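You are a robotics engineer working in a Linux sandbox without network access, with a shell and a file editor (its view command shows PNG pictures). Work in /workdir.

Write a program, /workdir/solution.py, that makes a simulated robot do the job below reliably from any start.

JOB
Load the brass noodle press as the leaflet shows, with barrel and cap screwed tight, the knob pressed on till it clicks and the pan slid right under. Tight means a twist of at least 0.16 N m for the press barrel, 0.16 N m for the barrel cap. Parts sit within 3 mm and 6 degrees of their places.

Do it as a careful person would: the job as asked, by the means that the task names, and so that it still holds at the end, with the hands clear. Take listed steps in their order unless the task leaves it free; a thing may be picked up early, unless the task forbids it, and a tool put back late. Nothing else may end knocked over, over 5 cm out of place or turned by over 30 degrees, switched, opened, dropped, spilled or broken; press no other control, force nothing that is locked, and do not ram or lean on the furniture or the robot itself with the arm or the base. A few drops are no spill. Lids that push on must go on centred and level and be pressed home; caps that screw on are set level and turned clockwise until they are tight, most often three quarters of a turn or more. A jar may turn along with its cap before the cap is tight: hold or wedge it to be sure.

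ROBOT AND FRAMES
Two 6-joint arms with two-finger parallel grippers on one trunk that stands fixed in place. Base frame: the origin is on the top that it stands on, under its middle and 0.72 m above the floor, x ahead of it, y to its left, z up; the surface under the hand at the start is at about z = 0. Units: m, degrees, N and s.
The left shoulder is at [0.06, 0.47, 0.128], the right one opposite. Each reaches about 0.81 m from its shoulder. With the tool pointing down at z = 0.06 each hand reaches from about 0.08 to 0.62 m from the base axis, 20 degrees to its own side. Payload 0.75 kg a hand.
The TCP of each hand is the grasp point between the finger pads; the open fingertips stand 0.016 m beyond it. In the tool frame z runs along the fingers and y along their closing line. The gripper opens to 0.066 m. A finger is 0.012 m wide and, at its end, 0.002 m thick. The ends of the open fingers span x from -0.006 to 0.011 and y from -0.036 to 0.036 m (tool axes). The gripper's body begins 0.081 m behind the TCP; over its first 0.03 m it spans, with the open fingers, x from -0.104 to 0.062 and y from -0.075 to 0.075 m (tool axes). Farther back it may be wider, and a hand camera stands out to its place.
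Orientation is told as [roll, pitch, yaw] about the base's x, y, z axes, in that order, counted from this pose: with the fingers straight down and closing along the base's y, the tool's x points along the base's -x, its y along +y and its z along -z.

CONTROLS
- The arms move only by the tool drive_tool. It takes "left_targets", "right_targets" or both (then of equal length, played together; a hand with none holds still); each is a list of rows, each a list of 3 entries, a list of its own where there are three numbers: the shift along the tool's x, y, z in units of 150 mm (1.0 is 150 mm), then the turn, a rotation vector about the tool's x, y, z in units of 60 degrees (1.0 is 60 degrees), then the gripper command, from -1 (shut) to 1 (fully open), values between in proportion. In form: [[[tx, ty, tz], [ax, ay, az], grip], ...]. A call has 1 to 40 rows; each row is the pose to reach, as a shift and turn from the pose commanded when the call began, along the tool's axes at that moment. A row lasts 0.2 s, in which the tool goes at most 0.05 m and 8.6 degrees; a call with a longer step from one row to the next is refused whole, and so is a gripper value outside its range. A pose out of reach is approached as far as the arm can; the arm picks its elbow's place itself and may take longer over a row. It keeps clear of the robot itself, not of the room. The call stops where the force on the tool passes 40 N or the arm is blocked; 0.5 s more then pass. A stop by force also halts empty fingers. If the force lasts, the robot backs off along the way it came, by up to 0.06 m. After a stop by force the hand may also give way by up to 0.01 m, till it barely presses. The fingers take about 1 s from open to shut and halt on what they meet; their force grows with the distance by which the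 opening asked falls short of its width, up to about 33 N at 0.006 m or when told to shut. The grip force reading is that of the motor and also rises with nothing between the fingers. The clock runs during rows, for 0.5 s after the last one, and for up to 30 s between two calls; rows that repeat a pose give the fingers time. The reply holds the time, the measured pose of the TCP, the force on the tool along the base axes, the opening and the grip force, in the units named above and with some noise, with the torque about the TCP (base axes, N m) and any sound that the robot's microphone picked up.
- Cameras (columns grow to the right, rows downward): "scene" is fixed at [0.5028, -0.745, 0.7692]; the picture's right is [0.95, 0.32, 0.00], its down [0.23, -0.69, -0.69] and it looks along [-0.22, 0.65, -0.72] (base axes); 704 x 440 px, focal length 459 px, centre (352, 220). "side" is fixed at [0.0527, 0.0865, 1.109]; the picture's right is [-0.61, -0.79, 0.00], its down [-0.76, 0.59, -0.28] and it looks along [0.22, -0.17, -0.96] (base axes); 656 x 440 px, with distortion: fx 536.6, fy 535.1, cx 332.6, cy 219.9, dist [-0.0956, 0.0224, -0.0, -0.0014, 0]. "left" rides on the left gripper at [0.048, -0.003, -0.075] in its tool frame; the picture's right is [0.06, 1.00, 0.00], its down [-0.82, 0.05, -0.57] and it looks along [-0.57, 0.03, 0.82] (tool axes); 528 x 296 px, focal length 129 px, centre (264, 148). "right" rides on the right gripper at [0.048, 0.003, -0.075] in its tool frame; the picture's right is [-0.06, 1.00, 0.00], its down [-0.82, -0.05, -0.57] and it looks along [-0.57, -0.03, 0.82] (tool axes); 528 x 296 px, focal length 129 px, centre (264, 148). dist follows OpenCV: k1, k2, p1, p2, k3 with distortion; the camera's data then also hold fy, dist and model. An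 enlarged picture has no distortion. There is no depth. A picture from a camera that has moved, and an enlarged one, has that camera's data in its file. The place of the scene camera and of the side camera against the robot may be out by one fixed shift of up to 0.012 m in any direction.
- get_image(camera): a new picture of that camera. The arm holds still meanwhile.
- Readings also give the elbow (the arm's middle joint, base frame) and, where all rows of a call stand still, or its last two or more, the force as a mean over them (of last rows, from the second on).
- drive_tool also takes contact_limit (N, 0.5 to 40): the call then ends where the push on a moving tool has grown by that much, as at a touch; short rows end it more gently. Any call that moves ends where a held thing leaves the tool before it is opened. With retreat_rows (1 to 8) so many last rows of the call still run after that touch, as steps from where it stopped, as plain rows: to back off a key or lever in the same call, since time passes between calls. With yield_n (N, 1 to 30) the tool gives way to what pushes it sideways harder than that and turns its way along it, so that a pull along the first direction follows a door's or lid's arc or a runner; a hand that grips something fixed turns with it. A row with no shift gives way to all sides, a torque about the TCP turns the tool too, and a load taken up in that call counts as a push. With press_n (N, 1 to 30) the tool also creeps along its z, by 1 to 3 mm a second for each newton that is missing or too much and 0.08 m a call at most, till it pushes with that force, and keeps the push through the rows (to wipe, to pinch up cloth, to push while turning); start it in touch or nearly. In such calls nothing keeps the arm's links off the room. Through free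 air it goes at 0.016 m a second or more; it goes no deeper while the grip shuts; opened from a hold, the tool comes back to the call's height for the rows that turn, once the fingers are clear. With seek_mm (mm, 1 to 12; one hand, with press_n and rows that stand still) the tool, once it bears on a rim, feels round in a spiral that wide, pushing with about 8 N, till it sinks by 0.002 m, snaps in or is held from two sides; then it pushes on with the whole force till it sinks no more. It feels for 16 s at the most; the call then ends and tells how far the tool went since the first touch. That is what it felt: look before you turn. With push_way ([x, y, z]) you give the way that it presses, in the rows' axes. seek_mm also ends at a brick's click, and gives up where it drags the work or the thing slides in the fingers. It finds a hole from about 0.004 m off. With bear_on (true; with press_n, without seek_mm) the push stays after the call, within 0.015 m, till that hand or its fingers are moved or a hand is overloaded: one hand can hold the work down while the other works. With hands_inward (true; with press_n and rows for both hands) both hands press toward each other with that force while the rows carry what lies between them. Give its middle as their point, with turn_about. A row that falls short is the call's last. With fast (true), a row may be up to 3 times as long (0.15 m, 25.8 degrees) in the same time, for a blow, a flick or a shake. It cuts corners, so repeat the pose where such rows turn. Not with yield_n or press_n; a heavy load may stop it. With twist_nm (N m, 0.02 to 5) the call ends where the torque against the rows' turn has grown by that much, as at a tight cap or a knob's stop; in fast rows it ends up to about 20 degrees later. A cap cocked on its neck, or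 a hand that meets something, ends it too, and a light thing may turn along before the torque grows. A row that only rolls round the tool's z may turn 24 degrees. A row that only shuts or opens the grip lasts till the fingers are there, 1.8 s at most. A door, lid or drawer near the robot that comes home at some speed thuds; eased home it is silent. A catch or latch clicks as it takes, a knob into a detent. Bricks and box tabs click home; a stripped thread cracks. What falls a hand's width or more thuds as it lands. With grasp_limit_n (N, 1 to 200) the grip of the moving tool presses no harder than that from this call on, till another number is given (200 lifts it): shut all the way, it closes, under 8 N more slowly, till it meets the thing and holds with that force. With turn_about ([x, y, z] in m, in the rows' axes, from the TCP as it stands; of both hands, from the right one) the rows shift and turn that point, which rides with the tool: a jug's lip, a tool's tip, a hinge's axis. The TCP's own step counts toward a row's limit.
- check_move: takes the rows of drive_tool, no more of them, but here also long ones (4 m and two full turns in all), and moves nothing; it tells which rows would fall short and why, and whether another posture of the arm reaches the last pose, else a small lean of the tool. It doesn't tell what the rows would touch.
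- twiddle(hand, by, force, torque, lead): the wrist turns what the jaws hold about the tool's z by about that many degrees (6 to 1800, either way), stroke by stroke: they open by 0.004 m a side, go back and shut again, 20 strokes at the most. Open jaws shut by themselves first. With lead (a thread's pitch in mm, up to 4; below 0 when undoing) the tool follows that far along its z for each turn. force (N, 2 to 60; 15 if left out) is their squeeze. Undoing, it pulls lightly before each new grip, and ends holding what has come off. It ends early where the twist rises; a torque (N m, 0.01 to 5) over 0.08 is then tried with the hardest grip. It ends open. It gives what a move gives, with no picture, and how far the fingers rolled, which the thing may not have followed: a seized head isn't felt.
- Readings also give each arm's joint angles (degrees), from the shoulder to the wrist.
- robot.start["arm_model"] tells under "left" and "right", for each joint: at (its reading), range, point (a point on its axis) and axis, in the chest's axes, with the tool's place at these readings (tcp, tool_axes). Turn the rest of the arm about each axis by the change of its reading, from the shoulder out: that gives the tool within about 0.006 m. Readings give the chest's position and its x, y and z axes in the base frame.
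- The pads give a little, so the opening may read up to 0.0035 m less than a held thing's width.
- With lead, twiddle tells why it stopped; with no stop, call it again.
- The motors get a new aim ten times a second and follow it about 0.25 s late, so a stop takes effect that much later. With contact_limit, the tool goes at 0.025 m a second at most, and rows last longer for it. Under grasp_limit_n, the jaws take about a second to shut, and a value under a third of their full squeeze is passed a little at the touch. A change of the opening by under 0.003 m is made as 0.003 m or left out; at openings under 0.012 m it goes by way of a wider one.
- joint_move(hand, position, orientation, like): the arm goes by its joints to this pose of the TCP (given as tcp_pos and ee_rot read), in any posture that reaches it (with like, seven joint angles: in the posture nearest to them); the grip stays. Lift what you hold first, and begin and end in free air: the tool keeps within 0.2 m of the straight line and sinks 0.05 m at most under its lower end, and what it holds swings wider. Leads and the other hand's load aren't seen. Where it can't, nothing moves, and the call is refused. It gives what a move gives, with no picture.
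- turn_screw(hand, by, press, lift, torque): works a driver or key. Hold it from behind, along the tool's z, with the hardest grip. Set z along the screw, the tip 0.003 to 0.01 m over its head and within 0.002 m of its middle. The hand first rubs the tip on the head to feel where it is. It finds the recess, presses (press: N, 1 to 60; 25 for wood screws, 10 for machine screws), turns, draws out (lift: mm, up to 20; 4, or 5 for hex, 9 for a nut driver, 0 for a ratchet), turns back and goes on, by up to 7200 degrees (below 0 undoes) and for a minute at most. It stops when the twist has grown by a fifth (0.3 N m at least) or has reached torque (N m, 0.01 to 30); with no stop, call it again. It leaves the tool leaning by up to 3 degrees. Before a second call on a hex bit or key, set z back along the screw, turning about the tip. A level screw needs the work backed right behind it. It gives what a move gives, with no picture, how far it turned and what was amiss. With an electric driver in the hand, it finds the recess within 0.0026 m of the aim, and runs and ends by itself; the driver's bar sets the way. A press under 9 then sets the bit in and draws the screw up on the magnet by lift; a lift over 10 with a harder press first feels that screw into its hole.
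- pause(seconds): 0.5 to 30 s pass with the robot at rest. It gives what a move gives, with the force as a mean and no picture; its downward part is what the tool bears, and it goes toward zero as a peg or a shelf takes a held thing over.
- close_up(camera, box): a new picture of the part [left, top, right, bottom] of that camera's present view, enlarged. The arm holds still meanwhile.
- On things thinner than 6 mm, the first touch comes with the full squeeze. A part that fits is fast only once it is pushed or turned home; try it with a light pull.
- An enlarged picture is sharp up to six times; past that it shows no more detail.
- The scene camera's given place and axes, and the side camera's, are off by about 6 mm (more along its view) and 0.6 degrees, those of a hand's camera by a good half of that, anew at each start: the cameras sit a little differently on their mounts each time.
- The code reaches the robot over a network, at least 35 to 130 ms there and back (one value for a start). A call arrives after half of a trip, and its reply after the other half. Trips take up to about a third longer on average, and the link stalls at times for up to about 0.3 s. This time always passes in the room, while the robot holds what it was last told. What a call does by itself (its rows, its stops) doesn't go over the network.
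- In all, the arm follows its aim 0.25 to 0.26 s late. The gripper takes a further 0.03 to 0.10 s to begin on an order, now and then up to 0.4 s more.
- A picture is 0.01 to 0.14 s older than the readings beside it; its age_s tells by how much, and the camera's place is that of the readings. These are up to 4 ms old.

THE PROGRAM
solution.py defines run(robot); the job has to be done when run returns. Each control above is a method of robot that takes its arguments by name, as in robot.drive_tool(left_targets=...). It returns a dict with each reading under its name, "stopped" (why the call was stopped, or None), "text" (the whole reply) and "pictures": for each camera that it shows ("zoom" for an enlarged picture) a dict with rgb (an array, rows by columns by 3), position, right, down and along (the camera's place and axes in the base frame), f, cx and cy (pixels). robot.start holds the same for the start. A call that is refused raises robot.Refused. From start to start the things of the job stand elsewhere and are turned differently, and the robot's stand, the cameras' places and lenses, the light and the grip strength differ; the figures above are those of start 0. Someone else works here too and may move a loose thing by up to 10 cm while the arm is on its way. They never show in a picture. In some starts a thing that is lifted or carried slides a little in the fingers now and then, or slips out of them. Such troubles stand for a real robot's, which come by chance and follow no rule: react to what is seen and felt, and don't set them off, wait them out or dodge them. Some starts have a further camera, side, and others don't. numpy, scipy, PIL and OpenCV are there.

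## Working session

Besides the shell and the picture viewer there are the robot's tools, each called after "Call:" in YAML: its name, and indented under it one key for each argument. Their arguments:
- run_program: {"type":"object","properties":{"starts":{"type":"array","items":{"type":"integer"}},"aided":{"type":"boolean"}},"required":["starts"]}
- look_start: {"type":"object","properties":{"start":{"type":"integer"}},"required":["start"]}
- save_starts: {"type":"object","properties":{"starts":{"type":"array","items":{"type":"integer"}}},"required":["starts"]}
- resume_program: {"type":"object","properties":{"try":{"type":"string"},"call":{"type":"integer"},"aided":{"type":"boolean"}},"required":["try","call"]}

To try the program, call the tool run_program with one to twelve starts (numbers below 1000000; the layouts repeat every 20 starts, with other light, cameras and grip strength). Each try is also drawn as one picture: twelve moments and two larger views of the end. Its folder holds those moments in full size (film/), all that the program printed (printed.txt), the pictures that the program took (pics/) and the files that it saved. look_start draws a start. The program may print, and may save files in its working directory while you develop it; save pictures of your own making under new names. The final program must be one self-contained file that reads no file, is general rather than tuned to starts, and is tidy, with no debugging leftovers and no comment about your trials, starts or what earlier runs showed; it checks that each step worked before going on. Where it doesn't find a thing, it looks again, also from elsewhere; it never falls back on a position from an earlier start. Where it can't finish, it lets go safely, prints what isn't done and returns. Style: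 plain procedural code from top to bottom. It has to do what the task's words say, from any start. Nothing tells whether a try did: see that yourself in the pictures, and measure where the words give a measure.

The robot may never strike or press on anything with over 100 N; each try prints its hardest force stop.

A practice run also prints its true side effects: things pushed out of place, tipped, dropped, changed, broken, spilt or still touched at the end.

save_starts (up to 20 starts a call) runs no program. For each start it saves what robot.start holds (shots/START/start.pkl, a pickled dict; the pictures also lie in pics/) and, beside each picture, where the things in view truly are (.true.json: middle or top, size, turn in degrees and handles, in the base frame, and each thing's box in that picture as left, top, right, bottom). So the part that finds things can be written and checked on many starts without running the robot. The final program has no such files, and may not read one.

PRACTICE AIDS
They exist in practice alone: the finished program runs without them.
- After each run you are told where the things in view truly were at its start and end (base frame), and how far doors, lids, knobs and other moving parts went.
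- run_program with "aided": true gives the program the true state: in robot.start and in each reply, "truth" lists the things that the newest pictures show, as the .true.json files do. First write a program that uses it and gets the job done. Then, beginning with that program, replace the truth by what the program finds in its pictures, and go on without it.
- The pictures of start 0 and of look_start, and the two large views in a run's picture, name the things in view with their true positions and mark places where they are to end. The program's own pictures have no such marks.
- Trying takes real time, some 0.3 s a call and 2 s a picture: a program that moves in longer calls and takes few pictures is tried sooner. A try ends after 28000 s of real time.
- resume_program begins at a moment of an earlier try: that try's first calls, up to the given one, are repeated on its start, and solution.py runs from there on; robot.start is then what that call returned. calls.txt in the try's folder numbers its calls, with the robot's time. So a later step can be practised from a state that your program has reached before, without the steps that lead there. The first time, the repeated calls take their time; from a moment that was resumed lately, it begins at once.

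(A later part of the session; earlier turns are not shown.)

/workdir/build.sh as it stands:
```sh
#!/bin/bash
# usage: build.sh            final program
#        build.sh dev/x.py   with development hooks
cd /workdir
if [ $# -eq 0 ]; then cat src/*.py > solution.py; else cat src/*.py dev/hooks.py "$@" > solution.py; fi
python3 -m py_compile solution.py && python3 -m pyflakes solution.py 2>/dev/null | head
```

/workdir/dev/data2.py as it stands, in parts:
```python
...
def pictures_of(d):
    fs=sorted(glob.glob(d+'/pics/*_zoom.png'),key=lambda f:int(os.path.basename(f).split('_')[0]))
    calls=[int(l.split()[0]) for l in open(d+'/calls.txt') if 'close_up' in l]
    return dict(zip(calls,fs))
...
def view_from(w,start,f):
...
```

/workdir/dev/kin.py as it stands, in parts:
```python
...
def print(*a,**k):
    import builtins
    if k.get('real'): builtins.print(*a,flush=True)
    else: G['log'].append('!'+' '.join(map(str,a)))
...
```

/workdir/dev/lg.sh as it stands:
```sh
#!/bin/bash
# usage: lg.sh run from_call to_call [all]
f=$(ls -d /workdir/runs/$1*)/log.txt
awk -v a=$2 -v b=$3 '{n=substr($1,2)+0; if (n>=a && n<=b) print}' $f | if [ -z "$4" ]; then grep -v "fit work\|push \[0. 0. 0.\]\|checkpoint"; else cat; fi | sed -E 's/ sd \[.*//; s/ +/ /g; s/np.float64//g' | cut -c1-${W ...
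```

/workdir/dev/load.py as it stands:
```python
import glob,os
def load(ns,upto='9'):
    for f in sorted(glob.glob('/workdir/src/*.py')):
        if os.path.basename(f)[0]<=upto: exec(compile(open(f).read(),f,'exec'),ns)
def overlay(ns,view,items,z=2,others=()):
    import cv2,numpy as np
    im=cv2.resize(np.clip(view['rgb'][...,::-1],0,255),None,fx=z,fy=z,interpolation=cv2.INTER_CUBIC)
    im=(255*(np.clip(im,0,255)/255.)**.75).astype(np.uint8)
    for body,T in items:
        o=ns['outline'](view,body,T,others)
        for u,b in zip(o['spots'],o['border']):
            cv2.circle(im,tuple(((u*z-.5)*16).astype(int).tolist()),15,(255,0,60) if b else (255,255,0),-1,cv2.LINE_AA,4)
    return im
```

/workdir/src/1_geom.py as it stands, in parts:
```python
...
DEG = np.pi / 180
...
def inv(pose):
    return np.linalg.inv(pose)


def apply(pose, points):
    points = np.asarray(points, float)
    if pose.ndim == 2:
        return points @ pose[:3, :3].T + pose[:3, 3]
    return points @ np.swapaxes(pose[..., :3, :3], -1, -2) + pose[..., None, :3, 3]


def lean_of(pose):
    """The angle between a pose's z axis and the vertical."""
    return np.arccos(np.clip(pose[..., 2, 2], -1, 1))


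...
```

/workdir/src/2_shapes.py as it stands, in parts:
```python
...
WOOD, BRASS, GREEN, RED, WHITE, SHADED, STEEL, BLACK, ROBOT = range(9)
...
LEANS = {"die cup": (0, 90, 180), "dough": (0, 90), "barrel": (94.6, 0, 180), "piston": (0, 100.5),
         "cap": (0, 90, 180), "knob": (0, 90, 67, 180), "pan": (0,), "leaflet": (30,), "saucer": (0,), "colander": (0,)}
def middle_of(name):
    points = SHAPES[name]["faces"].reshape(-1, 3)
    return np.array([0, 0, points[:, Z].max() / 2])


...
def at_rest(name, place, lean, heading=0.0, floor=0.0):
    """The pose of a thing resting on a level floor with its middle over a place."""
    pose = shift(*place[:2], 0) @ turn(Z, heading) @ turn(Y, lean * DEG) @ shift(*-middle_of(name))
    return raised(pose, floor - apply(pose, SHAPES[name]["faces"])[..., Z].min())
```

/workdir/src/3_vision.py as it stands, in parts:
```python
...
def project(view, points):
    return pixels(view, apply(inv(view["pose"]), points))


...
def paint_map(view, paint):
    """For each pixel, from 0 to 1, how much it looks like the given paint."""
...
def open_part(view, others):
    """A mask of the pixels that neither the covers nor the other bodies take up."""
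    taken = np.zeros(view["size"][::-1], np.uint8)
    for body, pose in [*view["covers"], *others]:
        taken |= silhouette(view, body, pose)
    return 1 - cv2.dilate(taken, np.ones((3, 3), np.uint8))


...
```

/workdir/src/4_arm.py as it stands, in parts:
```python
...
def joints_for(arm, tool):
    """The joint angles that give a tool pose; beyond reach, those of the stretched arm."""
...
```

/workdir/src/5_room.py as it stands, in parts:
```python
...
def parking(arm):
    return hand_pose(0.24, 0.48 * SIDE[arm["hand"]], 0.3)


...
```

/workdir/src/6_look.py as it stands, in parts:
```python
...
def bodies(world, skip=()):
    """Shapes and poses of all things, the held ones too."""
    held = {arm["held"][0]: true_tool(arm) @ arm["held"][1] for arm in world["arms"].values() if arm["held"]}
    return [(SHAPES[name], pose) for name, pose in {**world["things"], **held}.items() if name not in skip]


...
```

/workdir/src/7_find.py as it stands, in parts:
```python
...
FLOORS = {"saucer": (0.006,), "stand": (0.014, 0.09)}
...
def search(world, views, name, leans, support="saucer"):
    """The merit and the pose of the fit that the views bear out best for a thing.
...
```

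```bash
cd /workdir && W=260 dev/lg.sh 049_start60 0 2000 | grep -v " fit \|creep" | head -60; W=230 dev/lg.sh 049_start71 880 1200 | grep -v " fit " | head -80
```

```text
[52 60s] SURVEY {'leaflet': ([662.0, 73.0, 134.0], 29), 'colander': ([672.0, 484.0, 63.0], 0), 'barrel': ([481.0, 198.0, 26.0], 95), 'cap': ([318.0, -122.0, 8.0], 0), 'die cup': ([120.0, -5.0, 8.0], 0), 'knob': ([480.0, -158.0, 15.0], 0), 'saucer': ([294.0, 35
[52 60s] ===== die cup cpu 30
[52 60s] PLAN die cup left 20 7.499999999999999 None 0.8s
[52 60s] TAKE die cup est [119.81 -4.72 8.18] lean 0 truth ([0.118, -0.005, 0.009], 0, 62.0)
[54 91s] ENDS die cup lean 0 ['0.50', '0.01'] 
[56 93s] PRINT Setback: the die cup is not where it was.
[81 124s] SURVEY {'die cup': ([61.0, -60.0, 9.0], 0)} stand [381.92 48.82]
[81 124s] PLAN die cup right 22 22.5 None 0.7s
[81 124s] TAKE die cup est [ 60.7 -60.13 8.68] lean 0 truth ([0.059, -0.059, 0.009], 0, 62.0)
[83 132s] ENDS die cup lean 0 ['0.25', '0.06'] 
[99 144s] GRASP die cup right opening 36.7 est [-319.65 -111.59 8.03] truth ([0.059, -0.059, 0.009], 0, 62.0) tilt 23
[101 146s] ENDS die cup lean 0 ['0.23', '0.02'] 
[102 149s] DROP die cup from [155.95 15.14 92.62]
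[103 150s] <drive_tool> heard: thud keys=['heard']
[104 152s] PRINT Setback: the die cup slipped out of the fingers.
[129 176s] SURVEY {'die cup': ([157.0, 16.0, 8.0], 0)} stand [381.92 48.82]
[129 176s] PLAN die cup left 20 7.499999999999999 None 0.9s
[129 176s] TAKE die cup est [156.8 16.35 8.44] lean 0 truth ([0.155, 0.017, 0.009], 0, 47.0)
[131 188s] ENDS die cup lean 0 ['0.45', '0.02'] 
[147 200s] GRASP die cup left opening 37.1 est [-225.8 -35.3 10.3] truth ([0.154, 0.017, 0.009], 0, 47.0) tilt 7
[149 202s] ENDS die cup lean 1 ['0.55', '0.08'] 
[176 222s] ENDS die cup lean 0 ['0.33', '0.10'] 
[176 222s] INSPECT die cup True [-0.28 -0.24 90.62] 0.3 truth ([0.38, 0.05, 0.099], 0, 71.0)
[176 222s] DONE die cup truth ([0.38, 0.05, 0.099], 0, 71.0)
[176 222s] ===== dough cpu 51
[176 222s] PLAN dough left 20 7.499999999999999 None 0.7s
[176 222s] TAKE dough est [220.96 288.63 22.55] lean 0 truth ([0.218, 0.289, 0.023], 0, 11.0)
[195 243s] GRASP dough left opening 26.2 est [-162.74 236.99 21.81] truth ([0.217, 0.288, 0.023], 0, 11.0) tilt 7
[198 247s] DROP dough from [275.06 209.82 85.96]
[199 249s] <drive_tool> heard: thud keys=['heard']
[200 250s] PRINT Setback: the dough slipped out of the fingers.
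[225 276s] SURVEY {'dough': ([276.0, 211.0, 22.0], 0)} stand [381.92 48.82]
[225 276s] PLAN dough left 21 14.999999999999998 None 0.8s
[225 276s] TAKE dough est [276.36 210.65 22.38] lean 0 truth ([0.273, 0.211, 0.023], 0, 13.0)
[245 300s] GRASP dough left opening 27.4 est [-106.87 159.35 22.3 ] truth ([0.273, 0.211, 0.023], 0, 13.0) tilt 15
[274 321s] INSPECT dough True [-0.66 0.37 93.7 ] 0.3 truth ([0.38, 0.051, 0.116], 0, -2.0)
[274 321s] DONE dough truth ([0.38, 0.051, 0.116], 0, -2.0)
[274 321s] ===== barrel cpu 66
[274 321s] PLAN barrel left 10 -67.5 None 0.5s
[274 321s] TAKE barrel est [480.99 197.75 25.54] lean 95 truth ([0.478, 0.2, 0.026], 95, 30.0)
[299 344s] GRASP barrel left opening 45.2 est [ 97.21 149.07 25.31] truth ([0.479, 0.199, 0.026], 95, 20.0) tilt 26
[302 350s] DROP barrel from [449.42 116.48 221.77]
[303 352s] <drive_tool> heard: thud keys=['heard']
[304 354s] PRINT Setback: the barrel slipped out of the fingers.
[329 385s] SURVEY {'barrel': ([632.0, 395.0, 26.0], 95)} stand [381.92 48.82]
[329 385s] PRINT Setback: no hand can take the barrel from where it is.
[349 402s] SURVEY {'barrel': ([632.0, 395.0, 26.0], 95)} stand [381.92 48.82]
[349 402s] PRINT Setback: no hand can take the barrel from where it is.
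[369 422s] SURVEY {'barrel': ([633.0, 396.0, 25.0], 95)} stand [381.92 48.82]
[369 422s] PRINT Setback: no hand can take the barrel from where it is.
[389 446s] SURVEY {'barrel': ([632.0, 395.0, 26.0], 95)} stand [381.92 48.82]
[389 446s] PRINT Setback: no hand can take the barrel from where it is.
[409 464s] SURVEY {'barrel': ([632.0, 395.0, 26.0], 95)} stand [381.92 48.82]
[409 464s] PRINT Setback: no hand can take the barrel from where it is.
[429 484s] SURVEY {'barrel': ([633.0, 397.0, 25.0], 95)} stand [381.92 48.82]
[429 484s] PRINT Setback: no hand can take the barrel from where it is.
[449 508s] SURVEY {'barrel': ([632.0, 395.0, 26.0], 95)} stand [381.92 48.82]
[449 508s] PRINT Setback: no hand can take the barrel from where it is.
[449 508s] PRINT Stopping: the barrel could not be fitted. Not fitted: barrel, piston, cap, knob, pan
[449 508s] END cpu 89
[898 1039s] SURVEY {'knob': ([29.0, -78.0, 19.0], 67)} stand [326.88 -55.16]
[898 1039s] PLAN knob right 24 37.5 None 0.8s
[898 1039s] TAKE knob est [ 28.56 -78.27 18.87] lean 67 truth ([0.033, -0.079, 0.019], 63, 84.0)
[906 1056s] creep [ 1.43 0.34 13.43] -> [-0.81 -0.46 -0.32] rot [-0.45 0.84 2.17] in 4 elbow 112
[909 1058s] <drive_tool> right hand out of reach, approached as far as the arm can: row 1 (row 1: the arm would meet the robot's body; short by 0.008 m and 0.0 degrees) keys=[]
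[909 1058s] RESYNC right [-0.02 1.6 0.79 0. -1.4 -0.56] [0.8 0.5 3. ] at [ 40.79 -83.41 59.35] ['take', 'reach_round', 'creep', 'creep', 'steer', 'steer', 'drive', 'drive']
[910 1059s] <drive_tool> right hand out of reach, approached as far as the arm can: row 1 (row 1: the arm would meet the robot's body; short by 0.012 m and 1.0 degrees) keys=[]
[910 1059s] RESYNC right [-0. 1.24 0.68 0.28 -0.94 -0.82] [0.1 0.6 3. ] at [ 40.77 -83.4 58.45] ['take', 'reach_round', 'creep', 'creep', 'steer', 'steer', 'drive', 'drive']
[911 1059s] <drive_tool> right hand out of reach, approached as far as the arm can: row 1 (row 1: the arm would meet the robot's body; short by 0.012 m and 1.0 degrees) keys=[]
[911 1059s] RESYNC right [ 0. 1.28 0.72 0.32 -1.06 -0.79] [0.8 0.7 2.4] at [ 40.76 -83.49 58.25] ['take', 'reach_round', 'creep', 'creep', 'steer', 'steer', 'drive', 'drive']
[912 1060s] <drive_tool> right hand out of reach, approached as far as the arm can: row 1 (row 1: the arm would meet the robot's body; short by 0.012 m and 1.0 degrees) keys=[]
[912 1060s] RESYNC right [ 0. 1.29 0.72 0.33 -1.08 -0.81] [0.7 0.7 2.1] at [ 40.76 -83.59 58.16] ['take', 'reach_round', 'creep', 'creep', 'steer', 'steer', 'drive', 'drive']
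[913 1061s] <drive_tool> right hand out of reach, approached as far as the arm can: row 1 (row 1: the arm would meet the robot's body; short by 0.012 m and 1.0 degrees) keys=[]
[913 1061s] RESYNC right [ 0.02 1.24 0.72 0.53 -0.91 -0.88] [0.6 0.7 2. ] at [ 41.55 -83.5 57.43] ['take', 'reach_round', 'creep', 'creep', 'steer', 'steer', 'drive', 'drive']
[913 1061s] creep [-1.13 -0.16 34.67] -> [-0.07 -0.1 23.46] rot [-0.14 1.36 1.95] in 6 elbow 113
[915 1062s] <drive_tool> right hand out of reach, approached as far as the arm can: row 1 (row 1: the arm would meet the robot's body; short by 0.011 m and 1.0 degrees) keys=[]
[915 1062s] RESYNC right [ 0.01 1.17 0.63 0.38 -0.82 -0.7 ] [-0.2 1.3 1.9] at [ 41.54 -83.7 57.24] ['take', 'reach_round', 'creep', 'creep', 'steer', 'steer', 'drive', 'drive']
[916 1063s] <drive_tool> right hand out of reach, approached as far as the arm can: row 1 (row 1: the arm would meet the robot's body; short by 0.011 m and 1.0 degrees) keys=[]
[916 1063s] RESYNC right [-0.01 1.11 0.73 0.44 -0.96 -0.77] [1.1 1.8 2.2] at [ 41.45 -83.8 57.05] ['take', 'reach_round', 'creep', 'creep', 'steer', 'steer', 'drive', 'drive']
[917 1064s] <drive_tool> right hand out of reach, approached as far as the arm can: row 1 (row 1: the arm would meet the robot's body; short by 0.011 m and 1.0 degrees) keys=[]
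[917 1064s] RESYNC right [ 0. 1.17 0.65 0.4 -0.88 -0.74] [0. 1.4 2.1] at [ 41.45 -83.9 56.95] ['take', 'reach_round', 'creep', 'creep', 'steer', 'steer', 'drive', 'drive']
[918 1064s] <drive_tool> right hand out of reach, approached as far as the arm can: row 1 (row 1: the arm would meet the robot's body; short by 0.011 m and 1.0 degrees) keys=[]
[918 1064s] RESYNC right [-0.01 1.14 0.63 0.38 -0.84 -0.73] [0.2 1.1 2.1] at [ 41.34 -83.99 56.56] ['take', 'reach_round', 'creep', 'creep', 'steer', 'steer', 'drive', 'drive']
[918 1064s] creep [ 0.03 0.03 31.23] -> [-0.19 -0.48 30.36] rot [-0.03 2.25 1.96] in 4 elbow 113
[918 1064s] PRINT Setback: the fingers do not get round the knob.
[943 1096s] SURVEY {'knob': ([29.0, -78.0, 18.0], 67)} stand [326.88 -55.16]
[943 1096s] PLAN knob right 13 -45.0 None 0.8s
[943 1096s] TAKE knob est [ 29.14 -78.38 18.31] lean 67 truth ([0.033, -0.079, 0.019], 63, 84.0)
[951 1116s] creep [ 0.12 -1.63 13.37] -> [-0.26 0.27 -0.61] rot [ 0.18 1.45 -0.56] in 4 elbow 111
[954 1117s] <drive_tool> right hand out of reach, approached as far as the arm can: row 1 (row 1: the arm would meet the robot's body; short by 0.008 m and 0.0 degrees) keys=[]
[954 1117s] RESYNC right [ 0.11 1.54 0.88 0.49 -1.05 -1.06] [0.8 0.4 2.6] at [ 36.17 -80.47 61.38] ['take', 'reach_round', 'creep', 'creep', 'steer', 'steer', 'drive', 'drive']
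[955 1118s] <drive_tool> right hand out of reach, approached as far as the arm can: row 1 (row 1: the arm would meet the robot's body; short by 0.012 m and 1.0 degrees) keys=[]
[955 1118s] RESYNC right [ 0.01 1.29 0.76 0.43 -1.01 -0.65] [-0.3 0.7 3.3] at [ 36.16 -80.77 61.28] ['take', 'reach_round', 'creep', 'creep', 'steer', 'steer', 'drive', 'drive']
[956 1119s] <drive_tool> right hand out of reach, approached as far as the arm can: row 1 (row 1: the arm would meet the robot's body; short by 0.012 m and 1.0 degrees) keys=[]
[956 1119s] RESYNC right [ 0. 1.25 0.8 0.44 -1.06 -0.68] [-0.2 1.8 2.2] at [ 36.15 -80.87 61.08] ['take', 'reach_round', 'creep', 'creep', 'steer', 'steer', 'drive', 'drive']
[957 1120s] <drive_tool> right hand out of reach, approached as far as the arm can: row 1 (row 1: the arm would meet the robot's body; short by 0.013 m and 1.0 degrees) keys=[]
[957 1120s] RESYNC right [ 0.01 1.2 0.88 0.46 -1.2 -0.7 ] [0.5 1.1 2.5] at [ 36.16 -80.97 61. ] ['take', 'reach_round', 'creep', 'creep', 'steer', 'steer', 'drive', 'drive']
[958 1120s] <drive_tool> right hand out of reach, approached as far as the arm can: row 1 (row 1: the arm would meet the robot's body; short by 0.012 m and 1.0 degrees) keys=[]
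[958 1120s] RESYNC right [-0.01 1.24 0.79 0.44 -1.06 -0.7 ] [1.1 0.3 2.4] at [ 36.05 -81.07 60.8 ] ['take', 'reach_round', 'creep', 'creep', 'steer', 'steer', 'drive', 'drive']
[959 1121s] <drive_tool> right hand out of reach, approached as far as the arm can: row 1 (row 1: the arm would meet the robot's body; short by 0.012 m and 1.0 degrees) keys=[]
[959 1121s] RESYNC right [ 0.01 1.19 0.86 0.45 -1.11 -0.7 ] [0.7 0. 2.6] at [ 36.15 -80.87 60.7 ] ['take', 'reach_round', 'creep', 'creep', 'steer', 'steer', 'drive', 'drive']
[959 1121s] creep [ 0.08 0.4 34.23] -> [ 0.51 0.39 23.48] rot [ 0.65 2.13 -0.57] in 7 elbow 112
[961 1122s] <drive_tool> right hand out of reach, approached as far as the arm can: row 1 (row 1: the arm would meet the robot's body; short by 0.011 m and 1.0 degrees) keys=[]
[961 1122s] RESYNC right [-0.05 1.12 0.74 0.55 -0.88 -0.73] [-0.2 -0.3 1.8] at [ 36.17 -80.97 60.5 ] ['take', 'reach_round', 'creep', 'creep', 'steer', 'steer', 'drive', 'drive']
[962 1123s] <drive_tool> right hand out of reach, approached as far as the arm can: row 1 (row 1: the arm would meet the robot's body; short by 0.011 m and 1.0 degrees) keys=[]
[962 1123s] RESYNC right [ 0. 1.13 0.72 0.43 -0.91 -0.62] [ 0.5 -0.7 1.1] at [ 36.17 -81.07 60.4 ] ['take', 'reach_round', 'creep', 'creep', 'steer', 'steer', 'drive', 'drive']
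[963 1124s] <drive_tool> right hand out of reach, approached as far as the arm can: row 1 (row 1: the arm would meet the robot's body; short by 0.011 m and 1.0 degrees) keys=[]
[963 1124s] RESYNC right [-0. 1.07 0.79 0.44 -1.03 -0.63] [ 1. -0.5 1.4] at [ 36.07 -81.17 60.21] ['take', 'reach_round', 'creep', 'creep', 'steer', 'steer', 'drive', 'drive']
[964 1125s] <drive_tool> right hand out of reach, approached as far as the arm can: row 1 (row 1: the arm would meet the robot's body; short by 0.011 m and 1.0 degrees) keys=[]
[964 1125s] RESYNC right [-0.01 1.15 0.69 0.42 -0.92 -0.63] [0.6 0.7 2.5] at [ 35.97 -81.37 60.11] ['take', 'reach_round', 'creep', 'creep', 'steer', 'steer', 'drive', 'drive']
[964 1125s] creep [ 0.72 0.28 31.54] -> [ 0.54 -0.25 30.95] rot [ 0.74 2.77 -0.52] in 4 elbow 112
[964 1125s] PRINT Setback: the fingers do not get round the knob.
[989 1152s] SURVEY {'knob': ([29.0, -78.0, 18.0], 67)} stand [326.88 -55.16]
[989 1152s] PLAN knob right 24 37.5 None 0.9s
[989 1152s] TAKE knob est [ 28.92 -77.97 18.33] lean 67 truth ([0.033, -0.079, 0.019], 63, 84.0)
[997 1172s] creep [ 2.53 0.73 12.77] -> [-0.42 -0.45 0.3 ] rot [-0.29 1.01 1.61] in 4 elbow 112
[1000 1173s] <drive_tool> right hand out of reach, approached as far as the arm can: row 1 (row 1: the arm would meet the robot's body; short by 0.008 m and 0.0 degrees) keys=[]
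[1000 1173s] RESYNC right [-0.09 1.74 1.21 0.99 -1.72 -1.39] [0.5 0.6 3.3] at [ 41.16 -83.55 59.83] ['take', 'reach_round', 'creep', 'creep', 'steer', 'steer', 'drive', 'drive']
[1001 1174s] <drive_tool> right hand out of reach, approached as far as the arm can: row 1 (row 1: the arm would meet the robot's body; short by 0.012 m and 1.0 degrees) keys=[]
[1001 1174s] RESYNC right [-0.01 1.3 0.85 0.49 -1.23 -0.94] [1.4 0.7 2.1] at [ 41.07 -83.65 59.65] ['take', 'reach_round', 'creep', 'creep', 'steer', 'steer', 'drive', 'drive']
[1002 1175s] <drive_tool> right hand out of reach, approached as far as the arm can: row 1 (row 1: the arm would meet the robot's body; short by 0.013 m and 1.0 degrees) keys=[]
[1002 1175s] RESYNC right [ 0. 1.35 0.77 0.45 -1.13 -0.91] [0.3 0.6 1.9] at [ 41.07 -83.75 59.55] ['take', 'reach_round', 'creep', 'creep', 'steer', 'steer', 'drive', 'drive']
[1003 1176s] <drive_tool> right hand out of reach, approached as far as the arm can: row 1 (row 1: the arm would meet the robot's body; short by 0.013 m and 1.0 degrees) keys=[]
[1003 1176s] RESYNC right [-0. 1.35 0.71 0.42 -1.05 -0.96] [-0.5 0.7 1.5] at [ 41.05 -83.84 59.25] ['take', 'reach_round', 'creep', 'creep', 'steer', 'steer', 'drive', 'drive']
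[1004 1176s] <drive_tool> right hand out of reach, approached as far as the arm can: row 1 (row 1: the arm would meet the robot's body; short by 0.013 m and 1.0 degrees) keys=[]
[1004 1176s] RESYNC right [ 0. 1.34 0.76 0.46 -1.13 -0.91] [ 0.3 -0.4 1.7] at [ 41.05 -83.94 59.15] ['take', 'reach_round', 'creep', 'creep', 'steer', 'steer', 'drive', 'drive']
[1004 1176s] creep [-0.88 0.06 35.4 ] -> [-0.4 -0.43 25.35] rot [-0.68 1.73 1.68] in 6 elbow 113
[1006 1178s] <drive_tool> right hand out of reach, approached as far as the arm can: row 1 (row 1: the arm would meet the robot's body; short by 0.011 m and 1.0 degrees) keys=[]
[1006 1178s] RESYNC right [-0.01 1.09 0.73 0.4 -1.02 -0.77] [0.6 0.3 3. ] at [ 40.96 -84.04 58.96] ['take', 'reach_round', 'creep', 'creep', 'steer', 'steer', 'drive', 'drive']
[1007 1178s] <drive_tool> right hand out of reach, approached as far as the arm can: row 1 (row 1: the arm would meet the robot's body; short by 0.011 m and 1.0 degrees) keys=[]
[1007 1178s] RESYNC right [ 0. 1.15 0.66 0.36 -0.94 -0.75] [-0.4 0.9 1.9] at [ 40.95 -84.14 58.87] ['take', 'reach_round', 'creep', 'creep', 'steer', 'steer', 'drive', 'drive']
[1008 1179s] <drive_tool> right hand out of reach, approached as far as the arm can: row 1 (row 1: the arm would meet the robot's body; short by 0.011 m and 1.0 degrees) keys=[]
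[1008 1179s] RESYNC right [ 0. 1.14 0.68 0.37 -0.96 -0.77] [0.6 0.8 2.7] at [ 40.95 -84.14 58.77] ['take', 'reach_round', 'creep', 'creep', 'steer', 'steer', 'drive', 'drive']
[1009 1180s] <drive_tool> right hand out of reach, approached as far as the arm can: row 1 (row 1: the arm would meet the robot's body; short by 0.011 m and 1.0 degrees) keys=[]
[1009 1180s] RESYNC right [ 0.04 1.17 0.65 0.38 -0.99 -0.74] [0. 0.7 1.9] at [ 41.14 -84.34 58.77] ['take', 'reach_round', 'creep', 'creep', 'steer', 'steer', 'drive', 'drive']
[1009 1180s] creep [-0.37 -0.55 33.05] -> [-0.28 -0.96 32.67] rot [-0.56 2.61 1.64] in 4 elbow 113
[1009 1180s] PRINT Setback: the fingers do not get round the knob.
[1034 1208s] SURVEY {'knob': ([29.0, -78.0, 19.0], 67)} stand [326.88 -55.16]
[1034 1208s] PLAN knob right 13 -45.0 None 0.9s
[1034 1208s] TAKE knob est [ 28.79 -77.9 18.92] lean 67 truth ([0.033, -0.079, 0.019], 63, 84.0)
```

View /workdir/runs/049_start60/film.png

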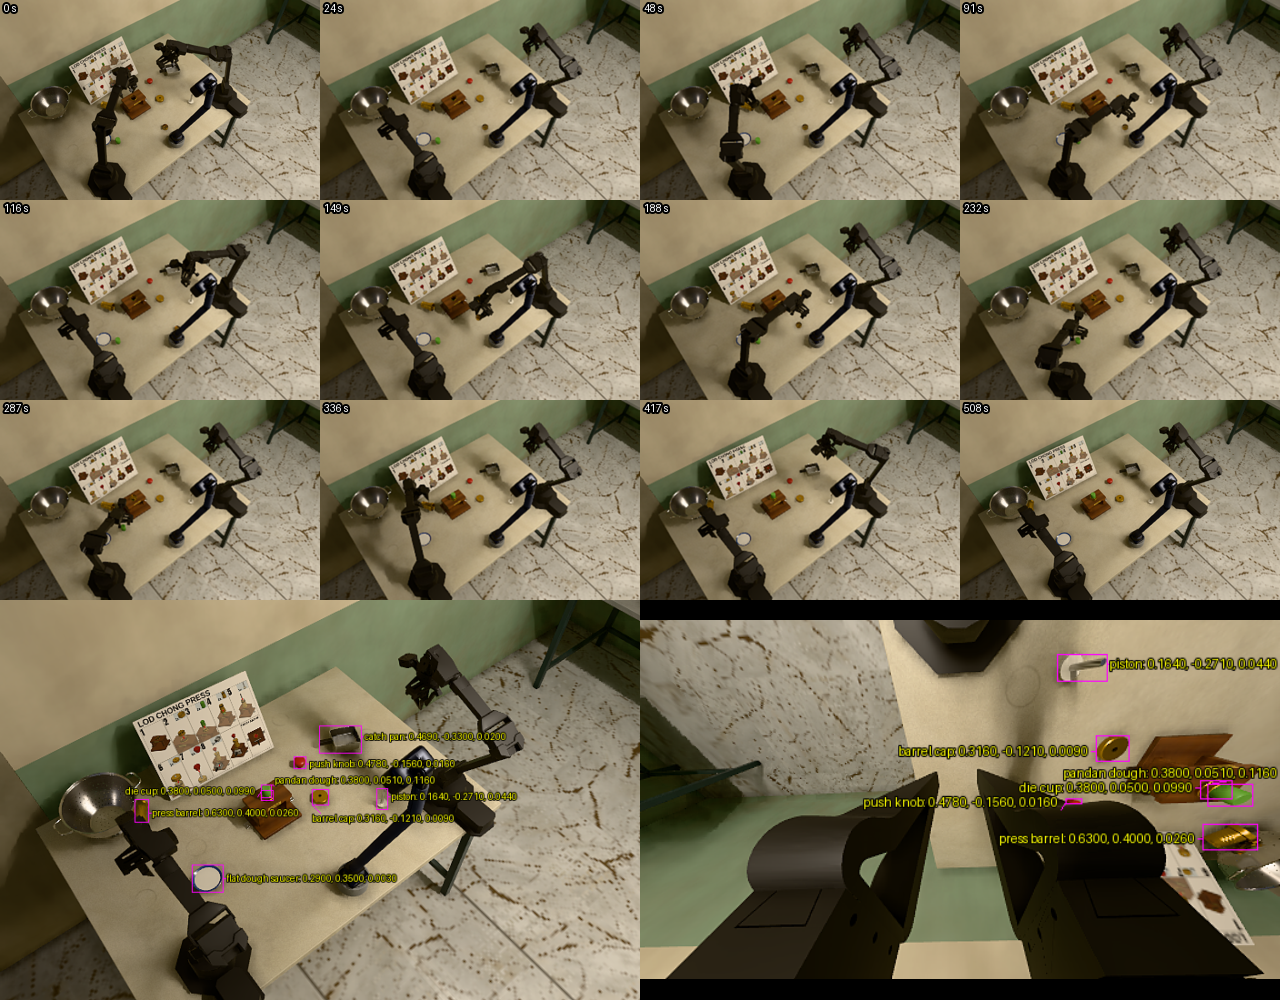

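```bash
cd /workdir && ./build.sh dev/dbg.py dev/whole.py
```

```text
(no output)
```

Call:
run_program:
  starts: [60,61,63,72,73,74]
  aided: true

```text
start 60: the program ran to its end; ended at 933 s after 910 calls; force stops 0; side effects: none; picture: runs/050_start60/film.png
truly, at the start (base frame, m): die cup middle [0.118, -0.005, 0.009], turned 62.0 degrees; pandan dough middle [0.218, 0.289, 0.023], turned 11.0 degrees; piston middle [0.164, -0.271, 0.044], turned 170.0 degrees; catch pan middle [0.469, -0.33, 0.02], turned 157.0 degrees; press barrel middle [0.478, 0.2, 0.026], turned 30.0 degrees; barrel cap middle [0.316, -0.121, 0.009], turned -36.0 degrees; push knob middle [0.478, -0.156, 0.016], turned -50.0 degrees; flat dough saucer middle [0.29, 0.35, 0.003], turned -90.0 degrees; leaflet middle [0.681, 0.077, 0.133], turned -86.0 degrees
truly, at the end (base frame, m): die cup middle [0.38, 0.05, 0.099], turned 104.0 degrees; pandan dough middle [0.38, 0.049, 0.116], turned 14.0 degrees; piston middle [0.38, 0.05, 0.182], turned -151.0 degrees; catch pan middle [0.352, 0.051, 0.034], turned -90.0 degrees; press barrel middle [0.38, 0.05, 0.13], turned -163.0 degrees; barrel cap middle [0.38, 0.05, 0.169], turned -5.0 degrees; push knob middle [0.38, 0.05, 0.23], turned -78.0 degrees; flat dough saucer middle [0.29, 0.35, 0.003], turned -90.0 degrees
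Setback: the piston slipped out of the fingers.
The press is loaded.

start 61: the program ran to its end; ended at 1139 s after 1126 calls; force stops 0; side effects: none; picture: runs/050_start61/film.png
truly, at the start (base frame, m): die cup middle [0.183, 0.201, 0.009], turned 157.0 degrees; pandan dough middle [0.039, -0.082, 0.023], turned -102.0 degrees; piston middle [0.124, 0.083, 0.044], turned 42.0 degrees; catch pan middle [0.332, -0.373, 0.02], turned 180.0 degrees; press barrel middle [0.311, 0.057, 0.026], turned 93.0 degrees; barrel cap middle [0.024, -0.2, 0.009], turned 178.0 degrees; push knob middle [0.14, -0.241, 0.016], turned 57.0 degrees; leaflet middle [0.479, -0.05, 0.133], turned -87.0 degrees; flat dough saucer middle [0.09, 0.25, 0.003], turned -90.0 degrees; colander middle [0.47, 0.39, 0.063], turned -82.0 degrees
truly, at the end (base frame, m): die cup middle [0.18, -0.05, 0.099], turned 150.0 degrees; pandan dough middle [0.18, -0.051, 0.116], turned -79.0 degrees; piston middle [0.181, -0.05, 0.182], turned 30.0 degrees; catch pan middle [0.152, -0.052, 0.034], turned -90.0 degrees; press barrel middle [0.18, -0.05, 0.13], turned 72.0 degrees; barrel cap middle [0.18, -0.05, 0.169], turned 150.0 degrees; push knob middle [0.181, -0.05, 0.23], turned 60.0 degrees; colander middle [0.47, 0.39, 0.063], turned -82.0 degrees; flat dough saucer middle [0.09, 0.25, 0.003], turned -90.0 degrees
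Setback: the die cup is not where it was.
Setback: the die cup is nowhere to be seen.
Setback: the die cup is nowhere to be seen.
Setback: the die cup is nowhere to be seen.
Setback: the die cup is nowhere to be seen.
Setback: the die cup is nowhere to be seen.
The press is loaded.

start 63: the program ran to its end; ended at 942 s after 922 calls; force stops 0; side effects: none; picture: runs/050_start63/film.png
truly, at the start (base frame, m): die cup middle [0.442, 0.081, 0.009], turned -133.0 degrees; pandan dough middle [0.412, 0.388, 0.023], turned 63.0 degrees; piston middle [0.196, -0.21, 0.044], turned -25.0 degrees; catch pan middle [0.347, -0.259, 0.02], turned -134.0 degrees; press barrel middle [0.333, 0.259, 0.026], turned 15.0 degrees; barrel cap middle [0.321, -0.034, 0.009], turned -140.0 degrees; push knob middle [0.125, -0.097, 0.016], turned 167.0 degrees; leaflet middle [0.634, 0.059, 0.133], turned -90.0 degrees; flat dough saucer middle [0.24, 0.4, 0.003], turned -90.0 degrees
truly, at the end (base frame, m): die cup middle [0.331, 0.1, 0.099], turned -152.0 degrees; pandan dough middle [0.33, 0.1, 0.116], turned 22.0 degrees; piston middle [0.33, 0.1, 0.182], turned -1.0 degrees; catch pan middle [0.302, 0.1, 0.034], turned -90.0 degrees; press barrel middle [0.33, 0.1, 0.13], turned 149.0 degrees; barrel cap middle [0.33, 0.1, 0.169], turned 102.0 degrees; push knob middle [0.33, 0.1, 0.23], turned 114.0 degrees; flat dough saucer middle [0.24, 0.4, 0.003], turned -90.0 degrees
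Setback: the die cup does not seem to sit in its place.
Setback: the knob did not click.
The press is loaded.

start 72: the program ran to its end; ended at 876 s after 853 calls; force stops 0; side effects: none; picture: runs/050_start72/film.png
truly, at the start (base frame, m): die cup middle [0.171, 0.182, 0.009], turned -61.0 degrees; pandan dough middle [0.213, 0.033, 0.023], turned 149.0 degrees; piston middle [0.336, -0.156, 0.044], turned -87.0 degrees; catch pan middle [0.363, -0.374, 0.02], turned 67.0 degrees; press barrel middle [0.309, 0.151, 0.026], turned 71.0 degrees; barrel cap middle [0.246, -0.145, 0.009], turned 123.0 degrees; push knob middle [0.165, -0.229, 0.016], turned 149.0 degrees; leaflet middle [0.618, 0.04, 0.133], turned -85.0 degrees; flat dough saucer middle [0.24, 0.3, 0.003], turned -90.0 degrees
truly, at the end (base frame, m): die cup middle [0.33, 0.0, 0.099], turned -54.0 degrees; pandan dough middle [0.329, 0.0, 0.116], turned 101.0 degrees; piston middle [0.33, 0.0, 0.182], turned -103.0 degrees; catch pan middle [0.302, 0.001, 0.034], turned -90.0 degrees; press barrel middle [0.33, 0.0, 0.13], turned -49.0 degrees; barrel cap middle [0.33, 0.0, 0.169], turned 92.0 degrees; push knob middle [0.33, 0.0, 0.23], turned 82.0 degrees; flat dough saucer middle [0.24, 0.3, 0.003], turned -90.0 degrees
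Setback: the knob did not click.
The press is loaded.

start 73: the program ran to its end; ended at 1065 s after 1071 calls; force stops 0; side effects: none; picture: runs/050_start73/film.png
truly, at the start (base frame, m): die cup middle [0.226, 0.021, 0.009], turned -134.0 degrees; pandan dough middle [0.185, 0.101, 0.023], turned 113.0 degrees; piston middle [0.487, 0.059, 0.044], turned -10.0 degrees; catch pan middle [0.518, -0.329, 0.02], turned -4.0 degrees; press barrel middle [0.416, 0.193, 0.026], turned 0.0 degrees; barrel cap middle [0.24, -0.081, 0.009], turned -173.0 degrees; push knob middle [0.272, -0.176, 0.016], turned -76.0 degrees; flat dough saucer middle [0.29, 0.25, 0.003], turned -90.0 degrees; leaflet middle [0.684, -0.037, 0.133], turned -89.0 degrees
truly, at the end (base frame, m): die cup middle [0.38, -0.05, 0.099], turned -165.0 degrees; pandan dough middle [0.381, -0.051, 0.116], turned 103.0 degrees; piston middle [0.38, -0.05, 0.182], turned -27.0 degrees; catch pan middle [0.352, -0.05, 0.034], turned -90.0 degrees; press barrel middle [0.38, -0.05, 0.13], turned -132.0 degrees; barrel cap middle [0.38, -0.05, 0.169], turned -139.0 degrees; push knob middle [0.38, -0.05, 0.23], turned -52.0 degrees; flat dough saucer middle [0.29, 0.25, 0.003], turned -90.0 degrees
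Setback: the die cup does not go into its place.
Setback: the barrel slipped out of the fingers.
Setback: the cap slipped out of the fingers.
The press is loaded.

start 74: the program ran to its end; ended at 822 s after 831 calls; force stops 0; side effects: none; picture: runs/050_start74/film.png
truly, at the start (base frame, m): die cup middle [0.274, 0.017, 0.009], turned 178.0 degrees; pandan dough middle [0.465, 0.083, 0.023], turned 20.0 degrees; piston middle [0.204, -0.125, 0.044], turned -91.0 degrees; catch pan middle [0.36, -0.297, 0.02], turned 25.0 degrees; press barrel middle [0.252, 0.11, 0.026], turned -99.0 degrees; barrel cap middle [0.208, -0.012, 0.009], turned 0.0 degrees; push knob middle [0.122, -0.194, 0.016], turned 68.0 degrees; flat dough saucer middle [0.29, 0.25, 0.003], turned -90.0 degrees; leaflet middle [0.658, -0.015, 0.133], turned -99.0 degrees
truly, at the end (base frame, m): die cup middle [0.381, -0.05, 0.099], turned -103.0 degrees; pandan dough middle [0.381, -0.049, 0.116], turned 54.0 degrees; piston middle [0.38, -0.049, 0.182], turned -90.0 degrees; catch pan middle [0.352, -0.049, 0.034], turned -90.0 degrees; press barrel middle [0.38, -0.05, 0.13], turned 74.0 degrees; barrel cap middle [0.38, -0.05, 0.169], turned -79.0 degrees; push knob middle [0.38, -0.049, 0.23], turned 11.0 degrees; flat dough saucer middle [0.29, 0.25, 0.003], turned -90.0 degrees
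The press is loaded.
```

```bash
cd /workdir && grep -n "PRINT\|=====" runs/050_start6[013]/log.txt runs/050_start7[23]/log.txt | sed 's/runs.050_//; s/log.txt//' | cut -c1-120; W=220 dev/lg.sh 050_start61 50 480 | head -70
```

```text
start60/:4:[52 60s] ===== die cup cpu 35
start60/:44:[103 132s] ===== dough cpu 42
start60/:78:[155 177s] ===== barrel cpu 49
start60/:138:[348 356s] ===== piston cpu 58
start60/:166:[407 419s] PRINT Setback: the piston slipped out of the fingers.
start60/:203:[490 528s] ===== cap cpu 109
start60/:267:[669 694s] ===== knob cpu 123
start60/:318:[772 815s] ===== pan cpu 139
start60/:388:[910 933s] PRINT The press is loaded.
start61/:4:[52 62s] ===== die cup cpu 37
start61/:10:[56 96s] PRINT Setback: the die cup is not where it was.
start61/:13:[121 165s] PRINT Setback: the die cup is nowhere to be seen.
start61/:15:[181 233s] PRINT Setback: the die cup is nowhere to be seen.
start61/:17:[241 301s] PRINT Setback: the die cup is nowhere to be seen.
start61/:19:[301 367s] PRINT Setback: the die cup is nowhere to be seen.
start61/:21:[361 436s] PRINT Setback: the die cup is nowhere to be seen.
start61/:60:[431 506s] ===== dough cpu 124
start61/:94:[478 548s] ===== barrel cpu 134
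start61/:151:[665 730s] ===== piston cpu 146
start61/:185:[722 775s] ===== cap cpu 155
start61/:245:[904 939s] ===== knob cpu 168
start61/:284:[970 1006s] ===== pan cpu 174
start61/:349:[1126 1139s] PRINT The press is loaded.
start63/:4:[52 63s] ===== die cup cpu 36
start63/:58:[125 152s] PRINT Setback: the die cup does not seem to sit in its place.
start63/:108:[183 204s] ===== dough cpu 55
start63/:142:[232 249s] ===== barrel cpu 63
start63/:200:[417 426s] ===== piston cpu 74
start63/:234:[475 474s] ===== cap cpu 80
start63/:294:[659 651s] ===== knob cpu 93
start63/:326:[721 711s] PRINT Setback: the knob did not click.
start63/:366:[824 845s] ===== pan cpu 117
start63/:426:[922 942s] PRINT The press is loaded.
start72/:4:[52 65s] ===== die cup cpu 41
start72/:42:[100 134s] ===== dough cpu 48
start72/:76:[148 179s] ===== barrel cpu 56
start72/:135:[328 353s] ===== piston cpu 67
start72/:169:[385 400s] ===== cap cpu 74
start72/:229:[565 570s] ===== knob cpu 86
start72/:260:[631 633s] PRINT Setback: the knob did not click.
start72/:302:[741 769s] ===== pan cpu 106
start72/:365:[853 876s] PRINT The press is loaded.
start73/:4:[52 61s] ===== die cup cpu 36
start73/:74:[169 176s] PRINT Setback: the die cup does not go into its place.
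start73/:116:[252 265s] ===== dough cpu 64
start73/:151:[303 310s] ===== barrel cpu 71
start73/:178:[364 399s] PRINT Setback: the barrel slipped out of the fingers.
start73/:239:[574 604s] ===== piston cpu 119
start73/:274:[628 644s] ===== cap cpu 125
start73/:288:[647 665s] PRINT Setback: the cap slipped out of the fingers.
start73/:352:[884 885s] ===== knob cpu 143
start73/:390:[953 954s] ===== pan cpu 148
start73/:450:[1071 1065s] PRINT The press is loaded.
[52 62s] SURVEY {'leaflet': ([461.0, -54.0, 134.0], 29), 'colander': ([475.0, 385.0, 61.0], 0), 'barrel': ([315.0, 54.0, 25.0], 95), 'cap': ([27.0, -202.0, 9.0], 0), 'die cup': ([186.0, 200.0, 9.0], 0), 'knob': ([143.0, 
[52 62s] ===== die cup cpu 37
[52 62s] PLAN die cup left 20 7.499999999999999 None 1.5s
[54 94s] fit die cup 0.80 n98 moved [ 0.28 -0.71 -0.16] [-0.04 0.02 -1.04]
[54 94s] fit die cup 0.80 n98 moved [ 0.28 -0.71 -0.16] [-0.04 0.02 -1.04]
[54 94s] ENDS die cup lean 0 ['0.56', '0.02'] 
[56 96s] fit die cup 0.04 n100 moved [2.79 0.02 0.01] [-0.01 0.02 1.85]
[56 96s] PRINT Setback: the die cup is not where it was.
[121 165s] SURVEY {'die cup': None} stand [183.75 -51.69]
[121 165s] PRINT Setback: the die cup is nowhere to be seen.
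[181 233s] SURVEY {'die cup': None} stand [183.75 -51.69]
[181 233s] PRINT Setback: the die cup is nowhere to be seen.
[241 301s] SURVEY {'die cup': None} stand [183.75 -51.69]
[241 301s] PRINT Setback: the die cup is nowhere to be seen.
[301 367s] SURVEY {'die cup': None} stand [183.75 -51.69]
[301 367s] PRINT Setback: the die cup is nowhere to be seen.
[361 436s] SURVEY {'die cup': None} stand [183.75 -51.69]
[361 436s] PRINT Setback: the die cup is nowhere to be seen.
[381 463s] SURVEY {'die cup': ([178.0, 150.0, 8.0], 0)} stand [183.75 -51.69]
[381 463s] PLAN die cup left 20 7.499999999999999 None 1.5s
[383 471s] fit die cup 0.82 n98 moved [-0.64 -0.29 0.16] [ 0.08 0.03 -1.57]
[383 471s] fit die cup 0.82 n98 moved [-0.64 -0.29 0.16] [ 0.08 0.03 -1.57]
[383 471s] ENDS die cup lean 0 ['0.53', '0.03'] 
[385 473s] fit die cup 0.88 n98 moved [ 0.03 -0.51 0.5 ] [-0.18 -0.12 0.77]
[390 477s] creep [ 3.76 0.24 14.33] -> [-0.62 -0.61 -0.23] rot [ 0.27 0.44 -0.8 ] in 5 elbow 123
[391 477s] fit die cup 0.81 n98 moved [0.24 0.3 0.35] [0.01 0.06 0.13]
[394 479s] creep [-0.89 -0.91 12.45] -> [-0.49 0.19 0.67] rot [ 0.4 0.08 -0.74] in 3 elbow 124
[395 479s] fit die cup 0.84 n99 moved [-0.07 -0.18 -0.11] [0.05 0.08 0.77]
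[399 482s] creep [-0.45 0.38 8.79] -> [ 0.08 -0.21 0.09] rot [ 0.56 0. -1.53] in 4 elbow 125
[400 484s] GRASP die cup left opening 36.0 est [ -7.12 200.58 9.19] truth ([0.175, 0.152, 0.009], 0, 159.0) tilt 7
[402 486s] ENDS die cup lean 1 ['0.53', '0.07'] 
[410 493s] creep [-1.26 0.11 7.55] -> [ 0.49 0.07 -0.43] rot [0.09 0.03 0.13] in 3 elbow 61
[423 502s] creep [ 0.37 0.44 14.35] -> [ 0.58 -0.84 1.96] rot [ 0.04 0.17 -0.01] in 10 elbow 63
[431 506s] fit die cup 0.84 n84 moved [ 0.5 -0.72 -0.06] [-0.12 0.56 -0.03]
[431 506s] fit die cup 0.85 n84 moved [-0.36 -0.22 -1.06] [-0.24 0.24 -0.13]
[431 506s] ENDS die cup lean 1 ['0.40', '0.05'] 
[431 506s] INSPECT die cup True [ 0.5 -0.72 89.94] 0.6 truth ([0.181, -0.051, 0.099], 0, 150.0)
[431 506s] DONE die cup truth ([0.181, -0.051, 0.099], 0, 150.0)
[431 506s] ===== dough cpu 124
[431 506s] PLAN dough left 20 7.499999999999999 None 1.7s
[433 514s] fit dough 0.68 n104 moved [ 1.54 -1.95 -0.37] [ 0.06 -0.06 0.18]
[433 514s] fit dough 0.69 n104 moved [ 0.8 0.61 -0.39] [ 0.06 -0.07 -0.19]
[435 515s] fit dough 0.63 n195 moved [-0.44 -0.04 0.45] [0.4 0.03 1.18]
[439 519s] creep [ 2. -0.5 14.99] -> [ 0.53 -0.28 0.09] rot [-0.27 0.39 -0.68] in 4 elbow 60
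[440 519s] fit dough 0.63 n198 moved [-0.05 0.12 0.26] [ 0.26 -0.03 0.2 ]
[445 522s] creep [ 0.59 -0.25 22.67] -> [ 0.16 0.19 -0.49] rot [-0.61 0.87 -1.23] in 5 elbow 63
[446 522s] fit dough 0.60 n202 moved [ 0.08 -0.08 0.19] [-0.02 0.02 0.67]
[449 525s] creep [0.06 0.26 7.32] -> [-0.05 0.33 0.21] rot [-0.49 0.81 -1.83] in 3 elbow 63
[450 528s] GRASP dough left opening 24.6 est [-140.22 -34.4 23.13] truth ([0.042, -0.083, 0.023], 0, -102.0) tilt 8
[459 536s] creep [-0.59 -0.94 6.87] -> [-0.81 -0.07 -0.72] rot [0.32 0.04 0.14] in 2 elbow 57
[470 544s] creep [-0.56 -0.04 16.83] -> [-0.72 -1.14 0.63] rot [-0.1 0.11 -0.13] in 8 elbow 60
[478 548s] fit dough 0.89 n219 moved [-0.44 -1.42 0.23] [-0.29 0.28 -0.12]
[478 548s] fit dough 0.89 n221 moved [-0.25 -0.54 -3.56] [-0.61 0.11 0.28]
[478 548s] INSPECT dough True [-0.44 -1.42 93.43] 0.4 truth ([0.18, -0.051, 0.116], 0, -79.0)
[478 548s] DONE dough truth ([0.18, -0.051, 0.116], 0, -79.0)
[478 548s] ===== barrel cpu 134
[478 548s] PLAN barrel left 26 52.5 None 1.1s
[480 556s] fit barrel 0.80 n127 moved [-1.44 -0.69 1.75] [-0.1 -0.01 -1.28]
[480 556s] fit barrel 0.80 n127 moved [-1.44 -0.69 1.75] [-0.1 -0.01 -1.28]
```

```bash
cd /workdir/dev && cat > t13.py <<'EOF'
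from data2 import *
import data
d='/workdir/runs/050_start61'
w,n,start=pickle.load(open(d+'/ck_survey.pkl','rb')); P=pictures_of(d)
for a in w['arms'].values(): a['read']=joints_for(a,parking(a))-a['offsets']
w['things'].pop('die cup')
print({k:np.round(apply(v,middle_of(k))*1000) for k,v in w['things'].items()})
ks=[k for k in P if 56<k<=81]; V=[view_from(w,start,P[k]) for k in ks]; print(ks)
_m=merit_of
def mo(v,m,name,found,vote):
    r=_m(v,m,name,found,vote); print('  merit %.2f score %.2f vote %.2f'%(r,found['score'],vote),apply(found['pose'],middle_of(name)),lean_of(found['pose'])/DEG,len(v)); return r
data.merit_of=mo
for sup in FLOORS: print(sup,search(w,V,'die cup',LEANS['die cup'],sup)[0])
T=at_rest('die cup',(.178,.150),0); ims=[]
hid=bodies(w,['saucer'])
for v in V:
    m=open_part(v,hid); c=project(v,T[:3,3]); 
    if not np.all((c>0)&(c<v['size'])): continue
    r=int(0.06*v['f']/apply(inv(v['pose']),T[:3,3])[2])
    im=np.clip(v['rgb'][...,::-1],0,255)*(0.6+0.4*m[...,None]); pm=np.dstack([paint_map(v,BRASS)*255]*3)
    ims.append(np.vstack([cv2.resize(cv2.getRectSubPix(x.astype(np.float32),(2*r,2*r),tuple(map(float,c))),(200,200)) for x in (im,pm)]))
cv2.imwrite('a.png',np.hstack(ims))
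EOF
python3 t13.py
```

```text
{'stand': array([184., -52.,  48.]), 'leaflet': array([461., -54., 134.]), 'colander': array([475., 385.,  61.]), 'barrel': array([315.,  54.,  25.]), 'cap': array([  27., -202.,    9.]), 'knob': array([ 143., -243.,   16.]), 'saucer': array([ 93., 248.,   4.]), 'dough': array([ 42., -84.,  23.]), 'pan': array([ 332., -398.,   20.]), 'piston': array([128.,  82.,  45.])}
[62, 63, 64, 65, 66, 67, 69, 70, 72, 73, 76, 77, 79, 80]
  merit 0.23 score 0.00 vote 0.62 [ 0.67 -0.09  0.02] 90.0 1
  merit 0.22 score 0.00 vote 0.62 [ 0.67 -0.09  0.02] 90.0 1
  merit 0.27 score 0.26 vote 0.50 [0.17 0.14 0.02] 89.96451808351839 9
  merit 0.28 score 0.29 vote 0.50 [0.17 0.14 0.02] 90.0309924988047 9
  merit 0.16 score 0.00 vote 0.47 [ 0.58 -0.07  0.02] 90.0 1
  merit 0.15 score 0.00 vote 0.47 [ 0.58 -0.07  0.02] 90.0 1
  merit 0.15 score 0.00 vote 0.46 [ 0.58 -0.07  0.02] 90.0 1
  merit 0.28 score 0.00 vote 0.45 [ 0.68 -0.09  0.01] 0.0 1
  merit 0.24 score 0.00 vote 0.45 [ 0.68 -0.09  0.01] 180.0 1
  merit 0.19 score 0.00 vote 0.44 [ 0.58 -0.07  0.01] 0.0 1
  merit 0.14 score 0.00 vote 0.44 [ 0.58 -0.07  0.01] 180.0 1
  merit 0.14 score 0.00 vote 0.44 [ 0.6  -0.06  0.02] 90.0 1
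saucer 0.28087913602199993
stand 0.0[ WARN:0@4.934] global loadsave.cpp:1063 imwrite_ Unsupported depth image for selected encoder is fallbacked to CV_8U.
```

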